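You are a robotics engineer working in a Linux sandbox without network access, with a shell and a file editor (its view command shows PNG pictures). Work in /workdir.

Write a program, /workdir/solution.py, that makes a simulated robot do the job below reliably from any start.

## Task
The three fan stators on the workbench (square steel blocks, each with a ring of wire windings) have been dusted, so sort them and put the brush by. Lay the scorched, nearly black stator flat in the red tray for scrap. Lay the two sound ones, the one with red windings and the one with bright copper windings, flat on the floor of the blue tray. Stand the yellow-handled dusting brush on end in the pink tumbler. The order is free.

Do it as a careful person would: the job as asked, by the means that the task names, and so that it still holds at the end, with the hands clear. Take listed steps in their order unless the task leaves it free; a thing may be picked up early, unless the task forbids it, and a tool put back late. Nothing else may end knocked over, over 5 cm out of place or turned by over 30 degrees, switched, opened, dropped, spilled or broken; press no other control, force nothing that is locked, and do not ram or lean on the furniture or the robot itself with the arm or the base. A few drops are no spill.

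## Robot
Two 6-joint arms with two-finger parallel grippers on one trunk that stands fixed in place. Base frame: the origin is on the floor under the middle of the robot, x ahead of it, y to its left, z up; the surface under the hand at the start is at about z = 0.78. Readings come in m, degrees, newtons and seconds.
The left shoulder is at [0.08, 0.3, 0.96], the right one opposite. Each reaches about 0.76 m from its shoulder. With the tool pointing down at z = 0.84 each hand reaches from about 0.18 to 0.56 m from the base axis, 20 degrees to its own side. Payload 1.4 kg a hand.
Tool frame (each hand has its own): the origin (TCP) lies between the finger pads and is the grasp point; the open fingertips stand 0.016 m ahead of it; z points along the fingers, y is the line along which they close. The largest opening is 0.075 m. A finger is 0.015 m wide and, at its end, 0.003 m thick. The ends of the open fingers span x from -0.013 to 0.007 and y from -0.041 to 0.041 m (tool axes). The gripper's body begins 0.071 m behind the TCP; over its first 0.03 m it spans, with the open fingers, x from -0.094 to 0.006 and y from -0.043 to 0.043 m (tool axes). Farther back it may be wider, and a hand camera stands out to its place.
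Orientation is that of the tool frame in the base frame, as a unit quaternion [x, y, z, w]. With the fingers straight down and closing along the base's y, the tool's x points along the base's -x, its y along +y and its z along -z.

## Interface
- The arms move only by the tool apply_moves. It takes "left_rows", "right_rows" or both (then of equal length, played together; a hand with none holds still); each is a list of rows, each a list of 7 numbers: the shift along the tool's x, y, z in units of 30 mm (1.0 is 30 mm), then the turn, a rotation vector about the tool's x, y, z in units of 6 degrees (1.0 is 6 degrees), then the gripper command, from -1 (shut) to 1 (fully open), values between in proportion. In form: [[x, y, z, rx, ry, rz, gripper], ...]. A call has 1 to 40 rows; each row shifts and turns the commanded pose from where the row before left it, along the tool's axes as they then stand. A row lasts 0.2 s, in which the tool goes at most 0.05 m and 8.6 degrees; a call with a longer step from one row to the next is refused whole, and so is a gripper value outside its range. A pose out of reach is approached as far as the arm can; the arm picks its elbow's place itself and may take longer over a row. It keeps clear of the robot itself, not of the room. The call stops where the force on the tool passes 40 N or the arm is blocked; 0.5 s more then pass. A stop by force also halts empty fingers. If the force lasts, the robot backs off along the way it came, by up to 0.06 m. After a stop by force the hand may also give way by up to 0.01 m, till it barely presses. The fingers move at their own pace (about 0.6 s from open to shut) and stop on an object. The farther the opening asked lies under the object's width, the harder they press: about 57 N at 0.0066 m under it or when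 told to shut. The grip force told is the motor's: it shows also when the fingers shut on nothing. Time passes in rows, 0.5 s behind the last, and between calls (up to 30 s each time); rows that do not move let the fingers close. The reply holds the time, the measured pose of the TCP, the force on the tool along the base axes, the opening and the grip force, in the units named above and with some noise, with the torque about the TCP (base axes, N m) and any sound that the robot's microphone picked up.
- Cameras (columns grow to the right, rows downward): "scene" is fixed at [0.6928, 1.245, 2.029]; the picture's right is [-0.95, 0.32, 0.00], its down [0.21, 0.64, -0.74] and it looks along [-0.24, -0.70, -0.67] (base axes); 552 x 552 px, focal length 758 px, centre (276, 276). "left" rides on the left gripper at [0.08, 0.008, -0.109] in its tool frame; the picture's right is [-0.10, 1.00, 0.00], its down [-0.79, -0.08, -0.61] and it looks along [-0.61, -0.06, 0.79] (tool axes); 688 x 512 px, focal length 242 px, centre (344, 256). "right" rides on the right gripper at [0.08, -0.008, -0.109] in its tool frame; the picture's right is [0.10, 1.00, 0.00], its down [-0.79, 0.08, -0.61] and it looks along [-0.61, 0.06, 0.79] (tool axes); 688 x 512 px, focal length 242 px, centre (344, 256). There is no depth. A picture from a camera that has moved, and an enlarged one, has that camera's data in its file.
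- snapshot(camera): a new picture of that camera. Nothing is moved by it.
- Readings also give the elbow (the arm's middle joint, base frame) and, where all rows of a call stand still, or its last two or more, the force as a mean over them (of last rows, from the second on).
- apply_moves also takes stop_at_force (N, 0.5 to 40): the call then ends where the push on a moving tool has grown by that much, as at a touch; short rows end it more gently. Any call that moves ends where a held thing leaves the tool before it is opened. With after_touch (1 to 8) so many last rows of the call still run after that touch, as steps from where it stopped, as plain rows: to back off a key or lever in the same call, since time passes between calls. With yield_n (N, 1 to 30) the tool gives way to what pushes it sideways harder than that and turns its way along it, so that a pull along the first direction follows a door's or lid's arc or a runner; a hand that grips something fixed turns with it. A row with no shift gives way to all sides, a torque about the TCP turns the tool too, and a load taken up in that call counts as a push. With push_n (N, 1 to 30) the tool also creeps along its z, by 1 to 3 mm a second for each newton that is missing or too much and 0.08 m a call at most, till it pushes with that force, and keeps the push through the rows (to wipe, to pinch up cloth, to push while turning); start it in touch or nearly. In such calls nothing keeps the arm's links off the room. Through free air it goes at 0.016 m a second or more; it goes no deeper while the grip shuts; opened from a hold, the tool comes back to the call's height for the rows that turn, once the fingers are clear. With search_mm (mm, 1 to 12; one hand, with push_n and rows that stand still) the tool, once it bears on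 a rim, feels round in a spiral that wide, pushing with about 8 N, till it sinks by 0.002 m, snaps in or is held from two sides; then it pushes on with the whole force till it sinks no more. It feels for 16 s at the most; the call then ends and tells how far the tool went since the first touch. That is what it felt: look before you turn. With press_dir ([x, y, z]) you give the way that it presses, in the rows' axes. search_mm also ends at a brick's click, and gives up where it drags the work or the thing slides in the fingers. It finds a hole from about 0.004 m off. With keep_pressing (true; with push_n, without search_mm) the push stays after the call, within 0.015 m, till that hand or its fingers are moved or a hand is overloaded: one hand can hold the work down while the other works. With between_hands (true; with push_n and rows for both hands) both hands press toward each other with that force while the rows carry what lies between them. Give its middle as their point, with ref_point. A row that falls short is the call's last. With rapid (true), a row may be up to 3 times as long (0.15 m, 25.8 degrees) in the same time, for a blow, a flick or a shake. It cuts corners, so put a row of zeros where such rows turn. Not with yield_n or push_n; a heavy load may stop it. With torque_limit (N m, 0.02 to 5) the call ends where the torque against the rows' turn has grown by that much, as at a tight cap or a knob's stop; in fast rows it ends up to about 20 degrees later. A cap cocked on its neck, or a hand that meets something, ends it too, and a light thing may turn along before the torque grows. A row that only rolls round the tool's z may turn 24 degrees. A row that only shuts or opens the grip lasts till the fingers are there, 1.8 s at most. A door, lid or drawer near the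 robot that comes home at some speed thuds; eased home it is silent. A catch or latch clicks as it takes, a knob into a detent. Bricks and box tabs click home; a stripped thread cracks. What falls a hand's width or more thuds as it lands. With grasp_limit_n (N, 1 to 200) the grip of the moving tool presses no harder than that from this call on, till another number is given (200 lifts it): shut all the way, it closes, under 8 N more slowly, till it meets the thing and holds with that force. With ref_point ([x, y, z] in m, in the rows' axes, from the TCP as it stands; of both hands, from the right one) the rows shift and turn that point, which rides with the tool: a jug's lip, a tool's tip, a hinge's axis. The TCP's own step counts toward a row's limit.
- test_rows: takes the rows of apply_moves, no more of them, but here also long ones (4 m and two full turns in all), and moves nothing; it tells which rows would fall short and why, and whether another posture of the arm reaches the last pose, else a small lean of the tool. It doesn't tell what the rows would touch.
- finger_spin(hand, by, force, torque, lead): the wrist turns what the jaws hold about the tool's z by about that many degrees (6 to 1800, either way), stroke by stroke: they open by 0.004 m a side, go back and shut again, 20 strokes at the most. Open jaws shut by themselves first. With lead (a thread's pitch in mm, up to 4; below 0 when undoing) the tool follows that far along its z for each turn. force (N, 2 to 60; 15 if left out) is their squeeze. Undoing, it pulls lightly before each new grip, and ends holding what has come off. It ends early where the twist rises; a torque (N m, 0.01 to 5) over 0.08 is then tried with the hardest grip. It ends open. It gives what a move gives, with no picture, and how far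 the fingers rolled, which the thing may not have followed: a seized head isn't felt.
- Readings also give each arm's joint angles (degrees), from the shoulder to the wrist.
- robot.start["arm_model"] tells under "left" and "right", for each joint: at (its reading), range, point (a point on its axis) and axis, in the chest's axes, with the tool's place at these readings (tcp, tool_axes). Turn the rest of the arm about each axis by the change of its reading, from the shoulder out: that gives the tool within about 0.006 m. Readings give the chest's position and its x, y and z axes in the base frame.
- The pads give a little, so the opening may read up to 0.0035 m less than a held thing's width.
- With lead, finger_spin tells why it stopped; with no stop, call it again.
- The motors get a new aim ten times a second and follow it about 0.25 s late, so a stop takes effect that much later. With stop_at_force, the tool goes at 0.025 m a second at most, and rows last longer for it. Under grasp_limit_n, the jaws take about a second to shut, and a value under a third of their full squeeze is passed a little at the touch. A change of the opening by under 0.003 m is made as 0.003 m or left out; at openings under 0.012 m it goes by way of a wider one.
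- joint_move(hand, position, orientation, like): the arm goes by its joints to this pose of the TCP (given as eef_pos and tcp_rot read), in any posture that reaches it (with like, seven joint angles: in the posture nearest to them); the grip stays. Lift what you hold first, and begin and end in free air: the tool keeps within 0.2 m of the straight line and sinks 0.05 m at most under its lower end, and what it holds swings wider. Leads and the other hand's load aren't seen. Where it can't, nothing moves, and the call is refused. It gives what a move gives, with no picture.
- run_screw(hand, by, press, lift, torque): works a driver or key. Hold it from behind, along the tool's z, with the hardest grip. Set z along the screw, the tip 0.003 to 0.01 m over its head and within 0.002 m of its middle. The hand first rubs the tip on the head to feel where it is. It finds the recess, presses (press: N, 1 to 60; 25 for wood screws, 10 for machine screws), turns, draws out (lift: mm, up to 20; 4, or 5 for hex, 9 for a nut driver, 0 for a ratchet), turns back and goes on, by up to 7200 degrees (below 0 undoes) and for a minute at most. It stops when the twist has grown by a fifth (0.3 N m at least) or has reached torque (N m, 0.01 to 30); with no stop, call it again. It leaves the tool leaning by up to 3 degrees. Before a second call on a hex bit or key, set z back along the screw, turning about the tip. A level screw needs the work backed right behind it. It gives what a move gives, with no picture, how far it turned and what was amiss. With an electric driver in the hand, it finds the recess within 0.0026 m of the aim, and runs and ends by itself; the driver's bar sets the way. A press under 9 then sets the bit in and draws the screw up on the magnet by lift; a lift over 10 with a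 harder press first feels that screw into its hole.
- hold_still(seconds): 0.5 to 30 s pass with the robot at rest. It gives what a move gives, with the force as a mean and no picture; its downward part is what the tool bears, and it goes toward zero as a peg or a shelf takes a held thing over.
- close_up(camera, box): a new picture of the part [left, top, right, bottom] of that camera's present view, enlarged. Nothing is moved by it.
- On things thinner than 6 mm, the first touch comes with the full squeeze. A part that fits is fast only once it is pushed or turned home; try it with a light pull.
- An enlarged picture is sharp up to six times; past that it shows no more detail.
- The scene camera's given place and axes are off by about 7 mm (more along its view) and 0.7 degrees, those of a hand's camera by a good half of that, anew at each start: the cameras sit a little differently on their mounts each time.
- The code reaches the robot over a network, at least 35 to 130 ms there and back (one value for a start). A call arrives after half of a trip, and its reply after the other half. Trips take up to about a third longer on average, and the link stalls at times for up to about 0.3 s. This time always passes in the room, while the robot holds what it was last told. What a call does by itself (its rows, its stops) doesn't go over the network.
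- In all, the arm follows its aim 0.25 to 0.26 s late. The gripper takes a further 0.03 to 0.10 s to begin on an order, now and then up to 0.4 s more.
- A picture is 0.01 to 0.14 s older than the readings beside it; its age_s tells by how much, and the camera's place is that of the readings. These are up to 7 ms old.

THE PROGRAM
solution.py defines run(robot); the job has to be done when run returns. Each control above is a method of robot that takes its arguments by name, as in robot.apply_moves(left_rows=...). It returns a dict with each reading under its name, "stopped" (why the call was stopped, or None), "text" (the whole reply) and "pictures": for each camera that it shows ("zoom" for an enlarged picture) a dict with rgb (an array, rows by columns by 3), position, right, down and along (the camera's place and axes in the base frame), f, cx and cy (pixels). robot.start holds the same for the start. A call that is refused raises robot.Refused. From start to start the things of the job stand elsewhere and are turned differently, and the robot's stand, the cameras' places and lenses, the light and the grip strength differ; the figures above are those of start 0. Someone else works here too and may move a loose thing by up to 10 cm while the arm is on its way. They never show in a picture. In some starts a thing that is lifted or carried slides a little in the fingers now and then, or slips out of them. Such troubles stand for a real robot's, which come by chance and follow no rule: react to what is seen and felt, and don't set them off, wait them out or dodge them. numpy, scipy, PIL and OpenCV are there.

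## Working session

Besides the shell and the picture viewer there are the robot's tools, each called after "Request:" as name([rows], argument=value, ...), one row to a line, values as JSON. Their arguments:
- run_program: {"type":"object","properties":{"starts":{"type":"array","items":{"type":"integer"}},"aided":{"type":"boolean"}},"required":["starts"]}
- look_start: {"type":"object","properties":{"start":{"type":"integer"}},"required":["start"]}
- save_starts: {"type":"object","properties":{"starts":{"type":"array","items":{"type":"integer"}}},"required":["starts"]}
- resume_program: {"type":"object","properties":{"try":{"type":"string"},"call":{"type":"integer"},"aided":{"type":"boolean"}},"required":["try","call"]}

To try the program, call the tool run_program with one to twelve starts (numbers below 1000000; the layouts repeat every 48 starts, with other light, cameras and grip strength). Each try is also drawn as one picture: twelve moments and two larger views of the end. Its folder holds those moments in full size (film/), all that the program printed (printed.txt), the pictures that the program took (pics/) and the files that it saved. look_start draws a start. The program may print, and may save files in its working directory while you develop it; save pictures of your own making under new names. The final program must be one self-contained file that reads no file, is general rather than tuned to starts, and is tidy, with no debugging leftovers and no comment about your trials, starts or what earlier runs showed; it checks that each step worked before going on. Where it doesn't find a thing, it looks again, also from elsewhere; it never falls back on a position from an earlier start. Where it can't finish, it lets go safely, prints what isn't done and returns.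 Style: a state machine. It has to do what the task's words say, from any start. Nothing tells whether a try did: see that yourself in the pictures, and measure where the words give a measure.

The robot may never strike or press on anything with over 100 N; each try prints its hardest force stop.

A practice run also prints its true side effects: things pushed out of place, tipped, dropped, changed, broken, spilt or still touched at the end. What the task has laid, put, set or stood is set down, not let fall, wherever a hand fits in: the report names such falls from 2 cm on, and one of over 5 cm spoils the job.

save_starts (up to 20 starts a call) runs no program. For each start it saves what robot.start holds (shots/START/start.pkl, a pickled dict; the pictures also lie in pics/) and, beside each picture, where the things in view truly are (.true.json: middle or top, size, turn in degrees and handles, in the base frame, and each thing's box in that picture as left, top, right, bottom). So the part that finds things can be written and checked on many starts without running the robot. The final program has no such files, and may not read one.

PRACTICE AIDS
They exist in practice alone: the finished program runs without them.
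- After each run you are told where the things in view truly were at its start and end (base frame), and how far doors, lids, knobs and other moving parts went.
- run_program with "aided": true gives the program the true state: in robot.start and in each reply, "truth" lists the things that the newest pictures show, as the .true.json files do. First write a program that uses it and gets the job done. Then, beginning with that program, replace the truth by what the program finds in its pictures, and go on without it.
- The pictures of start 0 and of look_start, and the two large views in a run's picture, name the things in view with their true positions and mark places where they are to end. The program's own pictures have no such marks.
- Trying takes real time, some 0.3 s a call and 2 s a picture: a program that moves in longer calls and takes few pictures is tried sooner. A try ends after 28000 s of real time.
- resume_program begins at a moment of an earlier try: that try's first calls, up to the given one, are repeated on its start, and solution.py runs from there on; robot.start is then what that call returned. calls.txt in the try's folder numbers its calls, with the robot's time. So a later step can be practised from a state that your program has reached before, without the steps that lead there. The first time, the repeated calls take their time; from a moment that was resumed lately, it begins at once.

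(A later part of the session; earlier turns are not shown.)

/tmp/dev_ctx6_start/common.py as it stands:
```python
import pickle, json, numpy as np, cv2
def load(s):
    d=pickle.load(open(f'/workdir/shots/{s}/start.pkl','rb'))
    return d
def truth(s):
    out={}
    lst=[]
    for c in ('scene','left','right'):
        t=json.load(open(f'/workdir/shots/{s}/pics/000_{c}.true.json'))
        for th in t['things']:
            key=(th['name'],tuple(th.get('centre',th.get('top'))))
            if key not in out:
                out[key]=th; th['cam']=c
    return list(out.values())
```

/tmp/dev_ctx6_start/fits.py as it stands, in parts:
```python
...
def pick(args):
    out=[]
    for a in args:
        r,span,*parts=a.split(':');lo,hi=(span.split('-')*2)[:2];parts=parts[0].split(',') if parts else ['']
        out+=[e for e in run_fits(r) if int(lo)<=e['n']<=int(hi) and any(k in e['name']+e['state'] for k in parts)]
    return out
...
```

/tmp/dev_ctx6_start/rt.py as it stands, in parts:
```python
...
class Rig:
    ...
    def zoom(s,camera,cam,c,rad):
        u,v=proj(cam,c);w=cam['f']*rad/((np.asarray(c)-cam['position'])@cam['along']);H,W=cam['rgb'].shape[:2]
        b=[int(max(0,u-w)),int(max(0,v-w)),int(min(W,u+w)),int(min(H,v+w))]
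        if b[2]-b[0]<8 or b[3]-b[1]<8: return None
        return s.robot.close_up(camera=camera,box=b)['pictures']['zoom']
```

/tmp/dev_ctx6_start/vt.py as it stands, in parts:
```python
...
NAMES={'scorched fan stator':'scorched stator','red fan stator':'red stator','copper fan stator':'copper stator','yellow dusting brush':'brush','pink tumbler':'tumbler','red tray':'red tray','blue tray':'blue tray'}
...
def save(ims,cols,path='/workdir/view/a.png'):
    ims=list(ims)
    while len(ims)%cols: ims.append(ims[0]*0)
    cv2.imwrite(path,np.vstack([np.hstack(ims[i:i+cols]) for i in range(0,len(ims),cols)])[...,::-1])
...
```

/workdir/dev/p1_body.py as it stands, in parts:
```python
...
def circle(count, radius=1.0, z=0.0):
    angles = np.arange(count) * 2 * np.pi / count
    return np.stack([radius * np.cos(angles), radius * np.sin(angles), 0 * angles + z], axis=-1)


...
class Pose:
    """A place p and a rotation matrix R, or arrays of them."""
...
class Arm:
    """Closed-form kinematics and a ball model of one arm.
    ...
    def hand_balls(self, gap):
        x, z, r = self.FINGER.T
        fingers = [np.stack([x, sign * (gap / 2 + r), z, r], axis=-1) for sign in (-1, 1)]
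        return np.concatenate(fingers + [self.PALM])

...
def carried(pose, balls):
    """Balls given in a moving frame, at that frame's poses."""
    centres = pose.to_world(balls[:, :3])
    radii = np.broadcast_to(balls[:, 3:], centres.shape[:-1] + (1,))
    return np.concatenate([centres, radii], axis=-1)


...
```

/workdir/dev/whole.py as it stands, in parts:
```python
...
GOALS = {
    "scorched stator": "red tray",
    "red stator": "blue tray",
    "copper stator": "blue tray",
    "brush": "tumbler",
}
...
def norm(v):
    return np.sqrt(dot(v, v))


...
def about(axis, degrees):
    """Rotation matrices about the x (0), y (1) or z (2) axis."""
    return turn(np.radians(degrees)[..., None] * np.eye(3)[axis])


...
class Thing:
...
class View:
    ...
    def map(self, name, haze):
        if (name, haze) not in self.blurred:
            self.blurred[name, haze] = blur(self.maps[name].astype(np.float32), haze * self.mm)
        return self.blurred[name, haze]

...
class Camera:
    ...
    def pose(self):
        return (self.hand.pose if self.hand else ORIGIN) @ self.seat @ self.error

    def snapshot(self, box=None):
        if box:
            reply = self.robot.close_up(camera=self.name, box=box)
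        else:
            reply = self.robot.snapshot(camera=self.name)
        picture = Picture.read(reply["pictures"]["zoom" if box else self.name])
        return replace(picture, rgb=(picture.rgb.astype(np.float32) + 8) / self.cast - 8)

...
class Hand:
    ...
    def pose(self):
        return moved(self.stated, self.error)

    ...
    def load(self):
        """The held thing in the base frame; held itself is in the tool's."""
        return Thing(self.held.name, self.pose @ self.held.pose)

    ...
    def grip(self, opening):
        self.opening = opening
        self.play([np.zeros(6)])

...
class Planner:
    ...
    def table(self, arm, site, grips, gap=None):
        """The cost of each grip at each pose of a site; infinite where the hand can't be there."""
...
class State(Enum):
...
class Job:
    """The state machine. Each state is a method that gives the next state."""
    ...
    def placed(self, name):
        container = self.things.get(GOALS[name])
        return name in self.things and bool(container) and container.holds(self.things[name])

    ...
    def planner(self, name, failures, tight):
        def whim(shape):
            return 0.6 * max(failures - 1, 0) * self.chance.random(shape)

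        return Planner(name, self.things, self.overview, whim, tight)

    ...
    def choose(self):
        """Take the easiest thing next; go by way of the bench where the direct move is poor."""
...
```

```bash
cd /workdir/dev; cat p4_hand.py; cat t26.py; cat b2.sh; cat ed.py
```

```text
from p3_survey import *
#--

# ---------------------------------------------------------------- moving

class Stopped(Exception):
    """A move ended early: by force, by a blocked arm or because the load was lost."""


class Hand:
    """One arm with its gripper and camera.

    The pose that the motors state is not quite the true one: error is the difference, as last
    seen. The soft joints lag and sag: trim is how far the command leads for that.
    """
    # Parking places by the shoulder: heading, distance, height and the tool's lean.
    PARKINGS = [(heading, 0.26, 0.08, 25.0) for heading in (70.0, 105.0, 140.0, 35.0)]
    PARKINGS += [(heading, 0.42, 0.04, 15.0) for heading in (70.0, 120.0)]
    TRIM_LOW = np.array([-0.025, -0.025, -0.022, -0.1, -0.1, -0.1])
    TRIM_HIGH = np.array([0.025, 0.025, 0.045, 0.1, 0.1, 0.1])

    def __init__(self, robot, name):
        self.robot, self.name = robot, name
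        self.arm = Arm(1 if name == "left" else -1)
        self.reading = robot.start
        self.command = self.stated
        self.error, self.trim = np.zeros(6), np.zeros(6)
        self.opening = FULL_GAP
        self.held = None
        self.parking, self.parked = self.PARKINGS[0], False
        self.camera = Camera(robot, name, self)

    @property
    def stated(self):
        quaternion = self.reading[self.name + "_tcp_rot"]
        return Pose(np.array(self.reading[self.name + "_eef_pos"]),
                    Rotation.from_quat(quaternion).as_matrix())

    @property
    def pose(self):
        return moved(self.stated, self.error)

    @property
    def gap(self):
        return self.reading[self.name + "_finger_gap"]

    @property
    def pressing(self):
        """Whether something bears the tool, by more force than the joints' friction can feign."""
        return self.reading[self.name + "_force"][2] > 17

    @property
    def load(self):
        """The held thing in the base frame; held itself is in the tool's."""
        return Thing(self.held.name, self.pose @ self.held.pose)

    def balls(self):
        balls = self.arm.balls(self.arm.solve(self.stated), self.gap)
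        return carried(self.pose @ self.stated.inverse(), balls)

    def play(self, rows):
        grip = 2 * self.opening / FULL_GAP - 1
        rows = [[*(float(value) for value in row), grip] for row in rows]
        for first in range(0, len(rows), 40):
            try:
                self.reading = self.robot.apply_moves(**{self.name + "_rows": rows[first:first + 40]})
                reason = self.reading["stopped"]
            except self.robot.Refused as refusal:
                reason = str(refusal)
            if reason or "out of reach" in self.reading["text"]:  # not all rows have taken effect
                self.command, self.trim = self.stated, np.zeros(6)
                if reason or len(rows) > first + 40:
                    raise Stopped(reason or "out of reach")

    def grip(self, opening):
        self.opening = opening
        self.play([np.zeros(6)])

    def follow(self, path, stride):
        """Lead the tool through some poses, easing in and out, by at most a stride a row."""
        self.parked = False
        aims = self.arm.within_reach(moved(moved(path, -self.error), self.trim))
        places = np.concatenate([self.command.p[None], aims.p])
        turns = Rotation.from_matrix(np.concatenate([self.command.R[None], aims.R]))
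        spans = np.maximum(norm(np.diff(places, axis=0)) / stride,
                           (turns[:-1].inv() * turns[1:]).magnitude() / np.radians(8))
        knots = np.concatenate([[0], np.cumsum(spans + 1e-6)])
        shares = np.linspace(0, 1, int(np.ceil(1.4 * knots[-1])) + 1)
        times = np.clip(shares - 0.4 * np.sin(2 * np.pi * shares) / (2 * np.pi), 0, 1) * knots[-1]
        poses = Pose(np.stack([np.interp(times, knots, axis) for axis in places.T], axis=-1),
                     Slerp(knots, turns)(times).as_matrix())
        steps = poses[:-1].inverse() @ poses[1:]
        self.command = poses[-1]
        self.play(np.hstack([steps.p / 0.03, np.degrees(Rotation.from_matrix(steps.R).as_rotvec()) / 6]))

    def go(self, pose, stride=0.02):
        self.follow(pose[None], stride)

    def settle(self, pose, tolerance, rounds=5):
        """Trim the command till the tool is at a pose, less nicely in height; tells if it came near."""
        weights = np.array([1, 1, 0.4, 1, 1, 1])
        for _ in range(rounds):
            lack = change_between(self.pose, pose)
            if self.pressing or within(lack * weights, tolerance, 2.0):
                return not self.pressing
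            self.trim = np.clip(self.trim + lack, self.TRIM_LOW, self.TRIM_HIGH)
            self.go(pose)
        return within(change_between(self.pose, pose) * weights, tolerance + 0.003, 4.0)

    def reach(self, pose, tolerance, stride=0.02):
        self.go(pose, stride)
        return self.settle(pose, tolerance)

    def rise(self, height, stride):
        """Go up with empty fingers; a first short leg lets the camera out from under the shoulder."""
        self.trim = np.zeros(6)
        self.follow(self.pose.shifted(np.outer([0.1, 1.0], height * UP)), stride)

    def touch_down(self, pose, stride):
        """Go down to a pose and on till something bears the tool; tells how high over it that is.

        Well above the pose, one halt may be no more than the joints' friction.
        """
        self.go(pose, stride)
        halts = 0
        for _ in range(6):
            height = self.pose.p[2]
            self.trim[2] -= 0.006
            self.go(pose)
            halts = halts + 1 if height - self.pose.p[2] < 0.002 else 0
            if self.pressing or halts >= (2 if height > pose.p[2] + 0.005 else 1):
                break
        return self.pose.p[2] - pose.p[2]

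    def travel(self, goal, things, floor=BENCH):
        """Go to a pose round the things: an empty hand keeps high, a load stays low."""
        self.error = np.zeros(6)
        if not self.held:
            self.trim = np.zeros(6)
        first, last = self.arm.solve(self.stated), self.arm.solve(goal)
        straight = np.linspace(first, last, 4)
        shares = np.linspace(0, 1, 8)[1:, None]
        weights = np.array([1, 1, 1, 0.6, 0.4, 0.3])

        def route(detours):
            both, apart = detours[:, :6], detours[:, 6:]
            nodes = straight + np.stack([0 * both, both + apart, both - apart, 0 * both], axis=1)
            nodes[:, 1:3] = np.clip(nodes[:, 1:3], self.arm.low + 0.05, self.arm.high - 0.05)
            legs = np.diff(nodes, axis=1)
            return (nodes[:, :-1, None] + legs[:, :, None] * shares).reshape(len(nodes), -1, 6), legs

        def worth(detours):
            q, legs = route(detours)
            balls = self.arm.balls(q, self.gap)
            if self.held:
                load = carried(self.arm.links(q)[0] @ self.held.pose, self.held.balls())
                balls = np.concatenate([balls, load], axis=-2)
            height = lowest(balls) - floor
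            room = np.minimum(clearance(balls, things, berth=0.025), height - 0.01)
            cost = 12 * np.maximum(1 - room / 0.035, 0) ** 2
            cost += 1.5 * ramp(height, 0.05, 0.2) if self.held else 1.5 * ramp(height, 0.13, 0.03)
            lengths = norm(legs * weights)
            along = np.repeat(lengths, len(shares), axis=1) + 0.1
            return -(cost * along).sum(axis=1) / len(shares) - (lengths + 0.5 * lengths ** 2).sum(axis=1)

        detour, _ = maximise(worth, np.zeros(12), np.repeat([0.25, 0.12], 6), 12, 70)
        self.follow(self.arm.links(route(detour[None])[0][0])[0], 0.035 if self.held else 0.048)

    def outward(self, heading, distance, height, lean):
        """The tool's pose at a place from the shoulder, with its camera on the inside."""
        return Pose(self.arm.base + about(2, heading) @ [distance, 0, height], tool_axes(heading, lean))

    def parking_pose(self, parking):
        return self.outward(parking[0] * self.arm.side, *parking[1:])

    def choose_parking(self, points, eye):
        """Change to a parking place that hides fewer of some points from the scene camera."""

        def cost(parking):
            balls = self.arm.balls(self.arm.solve(self.parking_pose(parking)), FULL_GAP)
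            upper_arm = np.linspace(np.append(self.arm.base, 0.035), balls[-2], 5)
            hidden = sight_room(points, eye, np.concatenate([balls, upper_arm])) < 0.01
            return hidden.sum() + 20 * parking[1]

        best = min(self.PARKINGS, key=cost)
        if cost(best) < cost(self.parking) - 1.5:
            self.parking, self.parked = best, False

    def park(self, things, floor=BENCH):
        """Swing out to the side, clear of the scene camera's view and of the other arm."""
        if not self.parked:
            self.opening = FULL_GAP
            self.travel(self.parking_pose(self.parking), things, floor)
            if not within(change_between(self.stated, self.command), 0.03, 6.0):
                self.command = self.stated
            self.parked = True

    def vantage(self, pose, thing):
        """A level tool's pose, rolled and drawn back so that its camera shows a thing below."""
        roll, pitch, back = grid([-90.0, 90.0], np.arange(0, 31, 10.0), np.arange(0, 0.13, 0.02))
        poses = pose @ Pose(np.outer(back, -UP), about(1, pitch) @ about(2, roll))
        aside, _, ahead = ((poses @ self.camera.seat).inverse() @ thing.pose).p.T
        q = self.arm.solve(poses)
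        costs = (norm((q - self.arm.solve(pose))[:, :5]) + 4 * ramp(self.arm.slack(q), 5, -15)
                 + 3 * ramp(np.abs(aside) / ahead, 0.85, 1.5))
        return poses[costs.argmin()]

    def sight(self, thing, others, doubt, limit):
        """Put the hand's error right, up to a limit, by a look at a thing whose place is known.

        Gives the thing as seen, or None, and whether it was where it should be.
        """
        view = self.camera.view(thing, min(doubt.reach, 0.05), others)
        if view is None:
            return None, False
        if thing.kind == "tumbler":
            guesses = [thing.resting(BENCH + step * doubt.height) for step in range(-3, 4)]
        else:
            guesses = [thing.spun(sign * doubt.spin) for sign in (-1, 1)]
        seen, match = fit(view, guesses, doubt)
        if match < SEEN[thing.kind]:
            return None, False
        error = change_between(self.stated, thing.pose @ seen.pose.inverse() @ self.pose)
        in_place = within(error - self.error, limit, 14.0)
        if in_place:
            self.error = error
        return seen, in_place

    def look_at_load(self):
        """Notice if the held thing has clearly slid or swung between the fingers."""
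        view = self.camera.view(self.load, 0.025)
        if view:
            self.held = seat_in_hand(view, self.pose, self.held)


def seat_in_hand(view, tool, held):
    """A held thing in the tool's frame as a view shows it; unchanged unless that is clearly better."""
    pad = Pose(np.array([0.0, 0.0, 0.011 * (held.kind == "brush")]), np.eye(3))
    axes = tool.R[:, [2, 0, 1]]

    def fitted(swings, doubt):
        turns = [pad @ Pose.turned(about(1, swing)) @ pad.inverse() for swing in swings]
        thing, match = fit(view, [Thing(held.name, tool @ swing @ held.pose) for swing in turns], doubt, axes)
        thing = Thing(held.name, tool.inverse() @ thing.pose)
        return thing, match if thing.distance(pad.p) < 0.008 else 0.0

    unmoved, match = fitted([0.0], Doubt(0.0, 0.0005, 0.0005, 0.5, 0.5))
    options = [(held, SEEN[held.kind]), (unmoved if held.kind == "brush" else held, match + 0.12)]
    swings = np.arange(-60, 61, 10.0)
    for turns, reach, spin, oddness in (([0.0], 0.05, 1.5, 0.0), (swings, 0.0, 4.0, 0.03),
                                        (swings, 0.03, 4.0, 0.1)):
        thing, match = fitted(turns, Doubt(reach, 0.004 if reach else 0.001, 0.001, 1.5, spin))
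        options.append((thing, match - oddness))
    return max(options, key=lambda option: option[1])[0]
"""planner over all layouts, sequentially"""
from vt import *
from common import *
import whole as W
class H: pass
hands=[]
for n,s in(('L',1),('R',-1)):
    h=H();h.arm=W.Arm(s);h.name=n;hands.append(h)
class OV:
    def __init__(s,eye): s.eye=eye;s.picture=s
    def project(s,p): return p
    def sample(s,n,p,h): return np.ones(p.shape[:-1])
for s in ([int(a) for a in sys.argv[1:]] or range(48)):
    T={NAMES[t['name']]:W.Thing(NAMES[t['name']],W.Pose(np.array(t['centre'],float),about(2,float(t['yaw'])))) for t in truth(s) if t['name'] in NAMES and 'centre' in t}
    J=W.Job.__new__(W.Job);J.hands=hands;J.things=T;J.overview=OV(np.array(load(s)['pictures']['scene']['position']));J.tries=Counter();J.failures=Counter();J.laid=set();J.chance=np.random.default_rng(0)
    o=[];t0=time.time();hard=False
    while J.choose() is W.State.APPROACH:
        m=J.move;J.failures[m.name]=0
        if (m.action!='GRASP'): P=m.site.poses
        else:
            c=J.planner(m.name,0,True).table(m.hand.arm,m.site,m.grip[None])[:,0];P=m.site.poses[c.argmin()]
        T[m.name]=W.Thing(m.name,P);g=m.pick@m.grip
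        if m.site.container: J.laid.add(m.name)
        if m.cost>2.5 or not m.site.container: o.append(f"{m.name[:3]}{m.hand.name}{m.cost:.1f}/{np.degrees(np.arcsin(-g.R[2,0])):.0f}"+('D'+mm((P.p-m.pick.p)[:2]) if (m.action!='GRASP') else '' if m.site.container else 'S')+('down' if m.name=='brush' and m.grip.p[0]<0 else ''))
    left=[n for n in GOALS if not J.placed(n)]
    if o or left: print(s,' '.join(o),'LEFT '+str(left) if left else '',f'{time.time()-t0:.0f}s')
python3 brief.py "$1" | sed -e 's/<STOP stopped in row [0-9]* ([a-z]* hand): the held[^>]*>/SLIP/g' -e 's/ [0-9]*fit:[a-z]*[0-9.-]*//g' -e 's/ s[TF]\[[^]]*\]//g' -e 's/found7s://g' -e 's/st\[[-0-9]*,[-0-9]*\]tilt/T/g' -e 's/ to None//' -e 's/<DROP[^>]*>/DROP/' | cut -c1-200
def sub(path,a,b,n=1):
    s=open(path).read();assert s.count(a)==n,(path,a,s.count(a));open(path,'w').write(s.replace(a,b))
def between(path,a,b,new):
    s=open(path).read();assert s.count(a)==1,(path,a,s.count(a));i=s.index(a);j=s.index(b,i) if b else len(s);open(path,'w').write(s[:i]+new+s[j:])
```

```bash
cd /workdir; ls -d */ | head -20; ls tries 2>/dev/null | tail -20; d=$(ls -d */050_start5033 2>/dev/null); echo $d; sed -n 195,225p $d/calls.txt | cut -c1-260
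```

```text
dev/
pics/
runs/
shots/
start0/
view/
runs/050_start5033
195 219.6 s close_up
196 220.0 s close_up
197 220.4 s close_up
198 220.9 s close_up
199 228.8 s apply_moves
200 229.5 s apply_moves
201 230.3 s apply_moves
202 230.4 s close_up
203 231.7 s apply_moves
204 232.5 s apply_moves
205 233.3 s apply_moves
206 233.3 s close_up
207 234.3 s apply_moves
208 235.0 s apply_moves
209 235.8 s apply_moves
210 236.6 s apply_moves
211 237.4 s apply_moves
212 238.6 s apply_moves
213 240.5 s apply_moves
214 241.3 s apply_moves
215 242.1 s apply_moves
216 242.9 s apply_moves
217 243.6 s apply_moves
218 244.5 s apply_moves
219 245.3 s apply_moves
220 250.5 s apply_moves
221 253.8 s apply_moves
222 260.1 s apply_moves
223 260.2 s snapshot
224 260.5 s close_up
225 260.7 s close_up
```

```bash
cd /workdir; cat > solution.py <<'E'
import sys
sys.path.insert(0,'/workdir/dev')
import ed
from PIL import Image
def run(robot):
    r=robot.start
    s=robot.close_up(camera='scene',box=[230,250,380,400])
    Image.fromarray(s['pictures']['zoom']['rgb']).save('look.png')
    print({k:r[k] for k in('left_eef_pos','left_tcp_rot','left_force')})
    print([t for t in s.get('truth',[]) if 'brush' in t['name'] or 'tumbler' in t['name']])
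E
ls runs | tail -8; ls runs/050_start5033 runs/050_start5033/pics | head -30; python3 - <<'E'
import numpy as np
p=np.array([0.623,0.136,0.85])-[0.6928,1.245,2.029]
r,d,a=np.array([-0.95,0.32,0]),np.array([0.21,0.64,-0.74]),np.array([-0.24,-0.70,-0.67])
print(276+758*p@r/(p@a),276+758*p@d/(p@a))
E
```

```text
050_start5030
050_start5031
050_start5032
050_start5033
050_start5034
050_start5035
051_start5033
052_start5033
runs/050_start5033:
calls.txt
film
film.png
pics
printed.txt
solution.py

runs/050_start5033/pics:
000_left.json
000_left.png
000_right.json
000_right.png
000_scene.json
000_scene.png
006_scene.json
006_scene.png
007_scene.json
007_scene.png
008_zoom.json
008_zoom.png
009_zoom.json
009_zoom.png
010_zoom.json
010_zoom.png
011_zoom.json
011_zoom.png
012_zoom.json
012_zoom.png
013_zoom.json
137.82024811400254 346.88888945041697
```

```bash
cd /workdir; sed -i 's/\[230,250,380,400\]/[80,260,220,400]/' solution.py; cat solution.py | grep box
```

```text
    s=robot.close_up(camera='scene',box=[80,260,220,400])
```

Request:
resume_program(try="050_start5033", call=212, aided=true)

```text
start 5033: the program ran to its end; ended at 239 s after 1 calls; force stops 0; side effects: tumbler tipped; tumbler was pushed out of place; picture: runs/053_start5033/film.png
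truly, at the start (base frame, m): scorched fan stator middle [0.396, 0.094, 0.802], turned 58.0 degrees; red tray top [0.446, 0.358, 0.783], turned 32.0 degrees; red fan stator middle [0.665, -0.194, 0.799], turned 113.0 degrees; blue tray top [0.431, -0.37, 0.783], turned 16.0 degrees; copper fan stator middle [0.628, 0.032, 0.804], turned 61.0 degrees; yellow dusting brush middle [0.505, -0.056, 0.785], turned 8.0 degrees; pink tumbler middle [0.623, 0.136, 0.829], turned 112.0 degrees; red tray middle [0.446, 0.358, 0.805], turned 32.0 degrees; blue tray middle [0.431, -0.37, 0.794], turned 16.0 degrees; stator bolt middle [0.617, 0.35, 0.783], turned -130.0 degrees; fan rotor middle [0.667, 0.251, 0.796], turned -70.0 degrees; fan regulator board middle [0.68, -0.375, 0.788], turned -86.0 degrees; stator bolt middle [0.685, 0.383, 0.783], turned -60.0 degrees; fan capacitor middle [0.65, 0.54, 0.787], turned -30.0 degrees
truly, at the end (base frame, m): scorched fan stator middle [0.446, 0.357, 0.805], turned 32.0 degrees; red tray top [0.446, 0.358, 0.783], turned 32.0 degrees; red fan stator middle [0.392, -0.381, 0.802], turned 104.0 degrees; blue tray top [0.431, -0.37, 0.783], turned 16.0 degrees; copper fan stator middle [0.628, 0.032, 0.804], turned 61.0 degrees; yellow dusting brush middle [0.52, 0.12, 0.788], turned -164.0 degrees; pink tumbler middle [0.57, 0.13, 0.809], turned 102.0 degrees; fan rotor middle [0.667, 0.251, 0.796], turned -70.0 degrees; test key middle [0.882, -0.022, 0.832], slid to -0.0 (shut 0.0, open 0.002); hank of copper wire middle [0.815, -0.145, 0.786], turned -80.0 degrees; stator bolt middle [0.617, 0.35, 0.783], turned -130.0 degrees; coil tester middle [0.95, 0.03, 0.835], turned -90.0 degrees; hank of burnt wire middle [0.845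, -0.225, 0.786], turned -80.0 degrees; stator bolt middle [0.685, 0.383, 0.783], turned -60.0 degrees; red tray middle [0.446, 0.358, 0.805], turned 32.0 degrees; blue tray middle [0.431, -0.37, 0.794], turned 16.0 degrees
truly, parts that move: test key slides from 0 (shut) to 2 (open) mm: -0 at the start, -0 to -0 on the way, -0 at the end; tester power key slides from 0 (shut) to 2 (open) mm: -0 at the start, -0 to -0 on the way, -0 at the end; station power key slides from 0 (shut) to 2 (open) mm: -0 at the start, -0 to -0 on the way, -0 at the end
{'left_eef_pos': [0.6194, 0.0377, 0.8565], 'left_tcp_rot': [0.111, 0.925, -0.037, 0.361], 'left_force': [-4.7, 3.5, -0.7]}
[{'name': 'yellow dusting brush', 'centre': [0.52, 0.12, 0.788], 'size': [0.161, 0.031, 0.01], 'yaw': -164.0, 'tilt': 178, 'foot_top_z': [0.779, 0.796]}, {'name': 'pink tumbler', 'centre': [0.57, 0.13, 0.809], 'size': [0.066, 0.064, 0.098], 'yaw': 102.0, 'tilt': 87, 'foot_top_z': [0.763, 0.855]}]
```

View /workdir/runs/053_start5033/look.png

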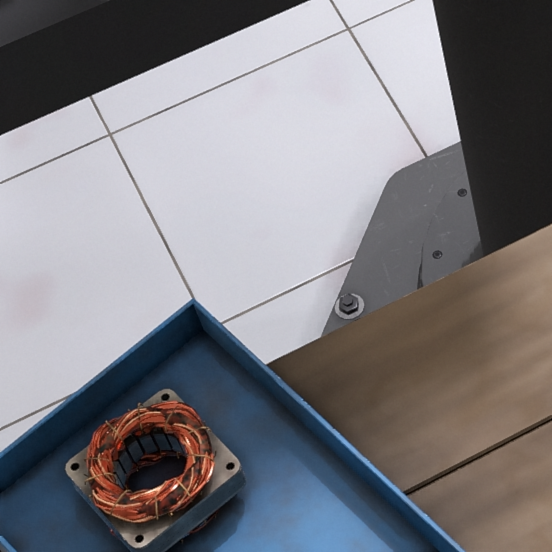

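Request:
resume_program(try="050_start5033", call=207, aided=true)

```text
start 5033: the program ran to its end; ended at 234 s after 1 calls; force stops 0; side effects: tumbler tipped; tumbler was pushed out of place; picture: runs/054_start5033/film.png
truly, at the start (base frame, m): scorched fan stator middle [0.396, 0.094, 0.802], turned 58.0 degrees; red tray top [0.446, 0.358, 0.783], turned 32.0 degrees; red fan stator middle [0.665, -0.194, 0.799], turned 113.0 degrees; blue tray top [0.431, -0.37, 0.783], turned 16.0 degrees; copper fan stator middle [0.628, 0.032, 0.804], turned 61.0 degrees; yellow dusting brush middle [0.505, -0.056, 0.785], turned 8.0 degrees; pink tumbler middle [0.623, 0.136, 0.829], turned 112.0 degrees; red tray middle [0.446, 0.358, 0.805], turned 32.0 degrees; blue tray middle [0.431, -0.37, 0.794], turned 16.0 degrees; stator bolt middle [0.617, 0.35, 0.783], turned -130.0 degrees; fan rotor middle [0.667, 0.251, 0.796], turned -70.0 degrees; fan regulator board middle [0.68, -0.375, 0.788], turned -86.0 degrees; stator bolt middle [0.685, 0.383, 0.783], turned -60.0 degrees; fan capacitor middle [0.65, 0.54, 0.787], turned -30.0 degrees
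truly, at the end (base frame, m): scorched fan stator middle [0.446, 0.357, 0.805], turned 32.0 degrees; red tray top [0.446, 0.358, 0.783], turned 32.0 degrees; red fan stator middle [0.392, -0.381, 0.802], turned 104.0 degrees; blue tray top [0.431, -0.37, 0.783], turned 16.0 degrees; copper fan stator middle [0.628, 0.032, 0.804], turned 61.0 degrees; yellow dusting brush middle [0.52, 0.12, 0.788], turned -164.0 degrees; pink tumbler middle [0.57, 0.13, 0.809], turned 102.0 degrees; fan rotor middle [0.667, 0.251, 0.796], turned -70.0 degrees; test key middle [0.882, -0.022, 0.832], slid to -0.0 (shut 0.0, open 0.002); hank of copper wire middle [0.815, -0.145, 0.786], turned -80.0 degrees; stator bolt middle [0.617, 0.35, 0.783], turned -130.0 degrees; coil tester middle [0.95, 0.03, 0.835], turned -90.0 degrees; hank of burnt wire middle [0.845, -0.225, 0.786], turned -80.0 degrees; stator bolt middle [0.685, 0.383, 0.783], turned -60.0 degrees; red tray middle [0.446, 0.358, 0.805], turned 32.0 degrees; blue tray middle [0.431, -0.37, 0.794], turned 16.0 degrees
truly, parts that move: test key slides from 0 (shut) to 2 (open) mm: -0 at the start, -0 to -0 on the way, -0 at the end; tester power key slides from 0 (shut) to 2 (open) mm: -0 at the start, -0 to -0 on the way, -0 at the end; station power key slides from 0 (shut) to 2 (open) mm: -0 at the start, -0 to -0 on the way, -0 at the end
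{'left_eef_pos': [0.6209, 0.0386, 0.8645], 'left_tcp_rot': [0.11, 0.924, -0.032, 0.364], 'left_force': [-14.1, 7.7, -0.8]}
[{'name': 'yellow dusting brush', 'centre': [0.52, 0.12, 0.788], 'size': [0.161, 0.031, 0.01], 'yaw': -164.0, 'tilt': 178, 'foot_top_z': [0.779, 0.796]}, {'name': 'pink tumbler', 'centre': [0.57, 0.13, 0.809], 'size': [0.066, 0.064, 0.098], 'yaw': 102.0, 'tilt': 87, 'foot_top_z': [0.763, 0.855]}]
```

```bash
cd /workdir; cat > solution.py <<'E'
import sys
sys.path.insert(0,'/workdir/dev')
import ed
import numpy as np
from PIL import Image
def run(robot):
    r=robot.start
    s=robot.snapshot(camera='scene')['pictures']['scene']
    p=np.array([0.6,0.1,0.88])-s['position']
    u,v=[s[c]+s['f']*p@s[a]/(p@s['along']) for c,a in(('cx','right'),('cy','down'))]
    s=robot.close_up(camera='scene',box=[int(u-80),int(v-80),int(u+80),int(v+80)])
    Image.fromarray(s['pictures']['zoom']['rgb']).save('look.png')
    print({k:r.get(k) for k in('left_eef_pos','left_tcp_rot','left_force')})
    print([t for t in s.get('truth',[]) if 'brush' in t['name'] or 'tumbler' in t['name']])
E
sed -n 170,200p runs/050_start5033/calls.txt | tr '\n' ';'
```

```text
170 194.0 s snapshot;171 194.6 s close_up;172 195.6 s apply_moves;173 196.3 s apply_moves;174 196.4 s close_up;175 198.3 s apply_moves;176 198.4 s close_up;177 200.1 s apply_moves;178 200.2 s close_up;179 202.5 s apply_moves;180 203.2 s apply_moves;181 204.0 s apply_moves;182 204.8 s apply_moves;183 205.9 s apply_moves;184 207.1 s apply_moves;185 209.0 s apply_moves;186 211.0 s apply_moves;187 217.8 s apply_moves;188 217.8 s snapshot;189 218.2 s close_up;190 218.3 s close_up;191 218.5 s close_up;192 218.7 s close_up;193 218.9 s close_up;194 219.2 s close_up;195 219.6 s close_up;196 220.0 s close_up;197 220.4 s close_up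;198 220.9 s close_up;199 228.8 s apply_moves;200 229.5 s apply_moves;
```

Request:
resume_program(try="050_start5033", call=201, aided=true)

```text
start 5033: the program ran to its end; ended at 230 s after 2 calls; force stops 0; side effects: brush bench is still touched; picture: runs/055_start5033/film.png
truly, at the start (base frame, m): scorched fan stator middle [0.396, 0.094, 0.802], turned 58.0 degrees; red tray top [0.446, 0.358, 0.783], turned 32.0 degrees; red fan stator middle [0.665, -0.194, 0.799], turned 113.0 degrees; blue tray top [0.431, -0.37, 0.783], turned 16.0 degrees; copper fan stator middle [0.628, 0.032, 0.804], turned 61.0 degrees; yellow dusting brush middle [0.505, -0.056, 0.785], turned 8.0 degrees; pink tumbler middle [0.623, 0.136, 0.829], turned 112.0 degrees; red tray middle [0.446, 0.358, 0.805], turned 32.0 degrees; blue tray middle [0.431, -0.37, 0.794], turned 16.0 degrees; stator bolt middle [0.617, 0.35, 0.783], turned -130.0 degrees; fan rotor middle [0.667, 0.251, 0.796], turned -70.0 degrees; fan regulator board middle [0.68, -0.375, 0.788], turned -86.0 degrees; stator bolt middle [0.685, 0.383, 0.783], turned -60.0 degrees; fan capacitor middle [0.65, 0.54, 0.787], turned -30.0 degrees
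truly, at the end (base frame, m): scorched fan stator middle [0.446, 0.357, 0.805], turned 32.0 degrees; red tray top [0.446, 0.358, 0.783], turned 32.0 degrees; red fan stator middle [0.392, -0.381, 0.802], turned 104.0 degrees; blue tray top [0.431, -0.37, 0.783], turned 16.0 degrees; copper fan stator middle [0.628, 0.032, 0.804], turned 61.0 degrees; yellow dusting brush middle [0.603, 0.123, 0.865], turned -141.0 degrees; pink tumbler middle [0.617, 0.135, 0.832], turned 111.0 degrees; fan rotor middle [0.667, 0.251, 0.796], turned -70.0 degrees; test key middle [0.882, -0.022, 0.832], slid to -0.0 (shut 0.0, open 0.002); hank of copper wire middle [0.815, -0.145, 0.786], turned -80.0 degrees; stator bolt middle [0.617, 0.35, 0.783], turned -130.0 degrees; coil tester middle [0.95, 0.03, 0.835], turned -90.0 degrees; hank of burnt wire middle [0.845, -0.225, 0.786], turned -80.0 degrees; red tray middle [0.446, 0.358, 0.805], turned 32.0 degrees; stator bolt middle [0.685, 0.383, 0.783], turned -60.0 degrees; blue tray middle [0.431, -0.37, 0.794], turned 16.0 degrees
truly, parts that move: test key slides from 0 (shut) to 2 (open) mm: -0 at the start, -0 to -0 on the way, -0 at the end; tester power key slides from 0 (shut) to 2 (open) mm: -0 at the start, -0 to -0 on the way, -0 at the end; station power key slides from 0 (shut) to 2 (open) mm: -0 at the start, -0 to -0 on the way, -0 at the end
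{'left_eef_pos': [0.6126, 0.0341, 0.897], 'left_tcp_rot': [0.111, 0.918, -0.046, 0.377], 'left_force': [4.4, -0.9, 2.3]}
[{'name': 'yellow dusting brush', 'centre': [0.603, 0.123, 0.865], 'size': [0.161, 0.031, 0.01], 'yaw': -141.0, 'tilt': 123, 'foot_top_z': [0.794, 0.936]}, {'name': 'pink tumbler', 'centre': [0.617, 0.135, 0.832], 'size': [0.066, 0.064, 0.098], 'yaw': 111.0, 'tilt': 6, 'foot_top_z': [0.778, 0.885]}]
```

View /workdir/runs/055_start5033/look.png

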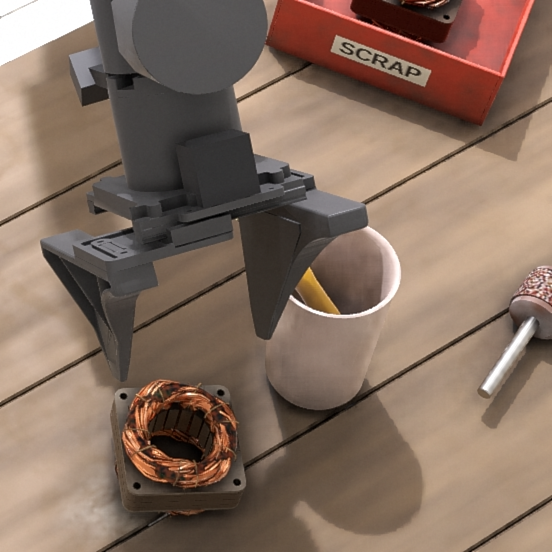

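```bash
cd /workdir/dev; ls ../runs/055_start5033/pics | tail -5; cat > t70.py <<'E'
import json,sys,glob
import numpy as np, cv2
from p1_body import *
from PIL import Image
f=sorted(glob.glob('../runs/055_start5033/pics/*zoom.json'))[-1]
c=json.load(open(f));print(c)
im=np.array(Image.open('../runs/055_start5033/look.png').convert('RGB'))
im=cv2.resize(im,None,fx=2,fy=2,interpolation=cv2.INTER_CUBIC)
tool=Pose(np.array([0.6126, 0.0341, 0.897]),Rotation.from_quat([0.111, 0.918, -0.046, 0.377]).as_matrix())
A=Arm(1)
B=carried(tool,A.hand_balls(0.075))
for b in B:
    p=b[:3]-c['position']
    z=p@c['along'];u=c['cx']+c['f']*p@c['right']/z;v=c['cy']+c['f']*p@c['down']/z
    cv2.circle(im,(int(2*u),int(2*v)),int(2*c['f']*b[3]/z),(0,255,0),1)
Image.fromarray(im).save('../view/a.png')
E
python3 t70.py
```

```text
232_scene.json
232_scene.png
233_zoom.json
233_zoom.png
{'position': [0.93, -0.3681, 1.7244], 'right': [0.5083, 0.8612, 0.0], 'down': [0.6895, -0.407, -0.5991], 'along': [-0.5159, 0.3045, -0.8007], 'f': 1924.6, 'cx': -179.4, 'cy': 106.9, 'age_s': 0.069}
```

View /workdir/view/a.png

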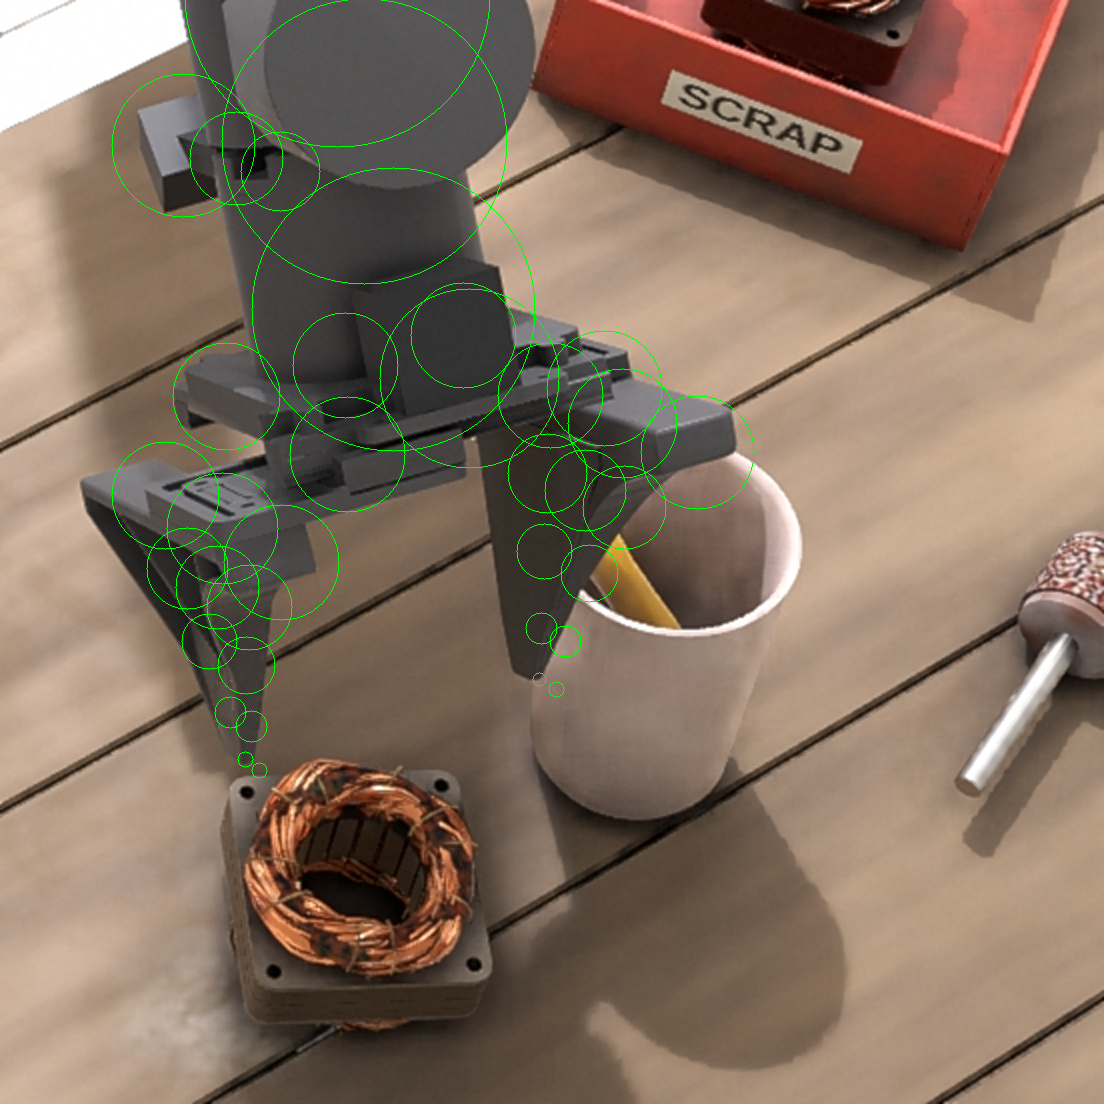

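```bash
cd /workdir/dev; python3 build.py >/dev/null; cat build.py | head -40; cat > t71.py <<'E'
"""order of moves over all layouts"""
from vt import *
from common import *
import whole as W
from multiprocessing import Pool
class H: pass
hands=[]
for n,s in(('L',1),('R',-1)):
    h=H();h.arm=W.Arm(s);h.name=n;hands.append(h)
class OV:
    def __init__(s,eye): s.eye=eye;s.picture=s
    def project(s,p): return p
    def sample(s,n,p,h): return np.ones(p.shape[:-1])
def one(s):
    T={NAMES[t['name']]:W.Thing(NAMES[t['name']],W.Pose(np.array(t['centre'],float),about(2,float(t['yaw'])))) for t in truth(s) if t['name'] in NAMES and 'centre' in t}
    J=W.Job.__new__(W.Job);J.hands=hands;J.things=T;J.overview=OV(np.array(load(s)['pictures']['scene']['position']));J.tries=Counter();J.failures=Counter();J.laid=set();J.chance=np.random.default_rng(0)
    o=[];t0=time.time();after=False
    while J.choose() is W.State.APPROACH:
        m=J.move;J.failures[m.name]=0
        if (m.action!='GRASP'): P=m.site.poses
        else:
            c=J.planner(m.name,0,True).table(m.hand.arm,m.site,m.grip[None])[:,0];P=m.site.poses[c.argmin()]
        d=lambda p:np.linalg.norm((p-T['tumbler'].pose.p)[:2])*100
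        o.append(f"{m.name[:3]}{m.hand.name}{m.cost:.1f}"+('D' if (m.action!='GRASP') else '' if m.site.container else 'S')+(f"({d(m.pick.p):.0f},{d(P.p):.0f})" if after else ''))
        T[m.name]=W.Thing(m.name,P)
        if m.site.container:
            J.laid.add(m.name);after|=m.name=='brush'
    left=[n for n in GOALS if not J.placed(n)]
    return f"{s} "+' '.join(o)+(' LEFT '+str(left) if left else '')+f' {time.time()-t0:.0f}s'
if __name__=='__main__':
    with Pool(4) as p:
        for r in p.map(one,[int(a) for a in sys.argv[1:]] or range(48)): print(r)
E
nproc; time python3 t71.py
```

```text
import sys
parts=['p1_body','p2_vision','p3_survey','p4_hand','p5_plan','p6_job']
out=''
for p in parts:
    s=open(f'/workdir/dev/{p}.py').read()
    out+=s if p==parts[0] else '\n\n'+s.split('#--\n',1)[1].lstrip('\n')
open('/workdir/dev/whole.py','w').write(out)
if 'final' in sys.argv: open('/workdir/solution.py','w').write(out)
else: open('/workdir/solution.py','w').write("import sys\nsys.path.insert(0,'/workdir/dev')\nfrom trace_run import run\n")
print(len(out.splitlines()),'lines')
2
0 scoL0.5 redR0.8 copR0.7 bruR0.9 2s
1 scoL0.5 redR1.0 copL1.8 bruR0.4 2s
2 scoL0.5 redR1.8 copR1.1 bruR0.5 2s
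3 scoL0.5 redR1.7 copR1.0 bruR1.5 2s
4 scoL0.5 redR1.3 copR1.3 bruR0.7 2s
5 scoL0.5 redR1.1 copR1.9 bruR1.7 2s
6 scoL1.1 redR1.2 copR1.1 bruR1.7 2s
7 scoL0.5 redR1.1 copR0.8 bruL3.4 2s
8 scoL1.0 redR1.2 bruR1.3 copR3.6(20,41) 2s
9 scoL0.5 copR1.8 redR0.8 bruR0.4 2s
10 scoR0.7 redR1.5 bruR0.6 copR2.2(16,38) 2s
11 scoL0.5 redR1.2 copR1.5 bruR1.3 2s
12 scoL0.5 redR1.3 copR1.6 bruR0.4 2s
13 scoL0.5 redR1.2 copR1.0 bruR0.4 2s
14 scoL0.5 copR1.3 redR1.2 bruL1.3 2s
15 scoL1.7 copR1.8 bruR1.5 redR3.8D(21,24) redR1.1(24,30) 4s
16 scoL0.6 copR1.2 redR1.1 bruL0.4 2s
17 scoL0.5 copR1.3 redR1.3 bruR0.4 2s
18 scoL0.5 redR1.8 copR1.0 bruR0.9 2s
19 scoL0.5 redR1.0 copR0.4 bruR0.4 2s
20 scoL0.9 redR1.3 copR3.4 bruR3.6 2s
21 scoL0.5 copR2.3 redR1.9 bruR3.0 2s
22 scoL0.5 redR1.0 copR1.4 bruR0.4 3s
23 scoL0.5 redR1.3 bruL2.5S bruL0.4 copR5.1D(12,14) copR1.2(14,33) 6s
24 scoL0.5 bruR0.7 redR3.6(20,43) copR2.2(11,45) 2s
25 scoL0.5 redR0.9 copR0.6 bruR0.8 2s
26 scoL0.5 redR1.5 copR1.1 bruR0.5 2s
27 scoL0.5 redR1.2 bruR1.2 copR3.7D(15,22) copR0.7(22,49) 4s
28 redR0.8 scoL1.5 bruR0.4 copR2.3(18,40) 2s
29 scoL0.5 redR1.5 bruR0.8 copR3.0(24,47) 2s
30 scoL0.5 redR0.9 copR0.5 bruR0.4 2s
31 scoL1.1 redR1.3 copR2.0 bruR1.8 2s
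32 scoL0.5 redR1.0 copR0.9 bruR1.9S bruL0.4 3s
33 scoL0.7 redR0.9 copR0.9 bruR0.5 2s
34 scoL0.5 redR1.2 copR0.4 bruL1.0 2s
35 scoL0.5 redR2.1 copR2.1 bruR2.8 2s
36 scoL0.5 redR2.3 bruL1.2 copL2.7S(16,41) copR0.4(41,44) 4s
37 scoL0.5 bruL1.9S bruL0.4 copL4.7D(10,12) copL2.3(12,39) redR8.4D(24,23) redR2.3(23,39) 11s
38 scoL0.5 redR1.3 copR1.0 bruR1.9S bruL0.4 1s
39 scoL0.5 copR2.3 redR2.1 bruR1.5 2s
40 scoL0.5 redR1.2 copR1.0 bruL1.7 2s
41 scoL0.5 redR2.4 bruR2.3S bruL0.4 copL3.9D(10,19) copR0.9(19,52) 6s
42 scoL0.5 redR1.6 copR1.3 bruR1.3 2s
43 scoL0.6 redR1.4 copR2.0 bruR1.2 2s
44 scoL0.6 redR1.8 bruR1.9 copR4.6D(11,13) copR1.1(13,45) 4s
45 scoL0.5 redR1.6 bruL0.4 copR3.0D(10,14) copR0.7(14,40) 4s
46 scoL0.6 redR1.2 bruR0.4 copL4.6D(15,16) copR1.2(16,41) 4s
47 scoL0.5 copR1.7 redR1.1 bruR0.7 1s
real	0m35.502s
user	0m58.329s
sys	0m9.417s
```

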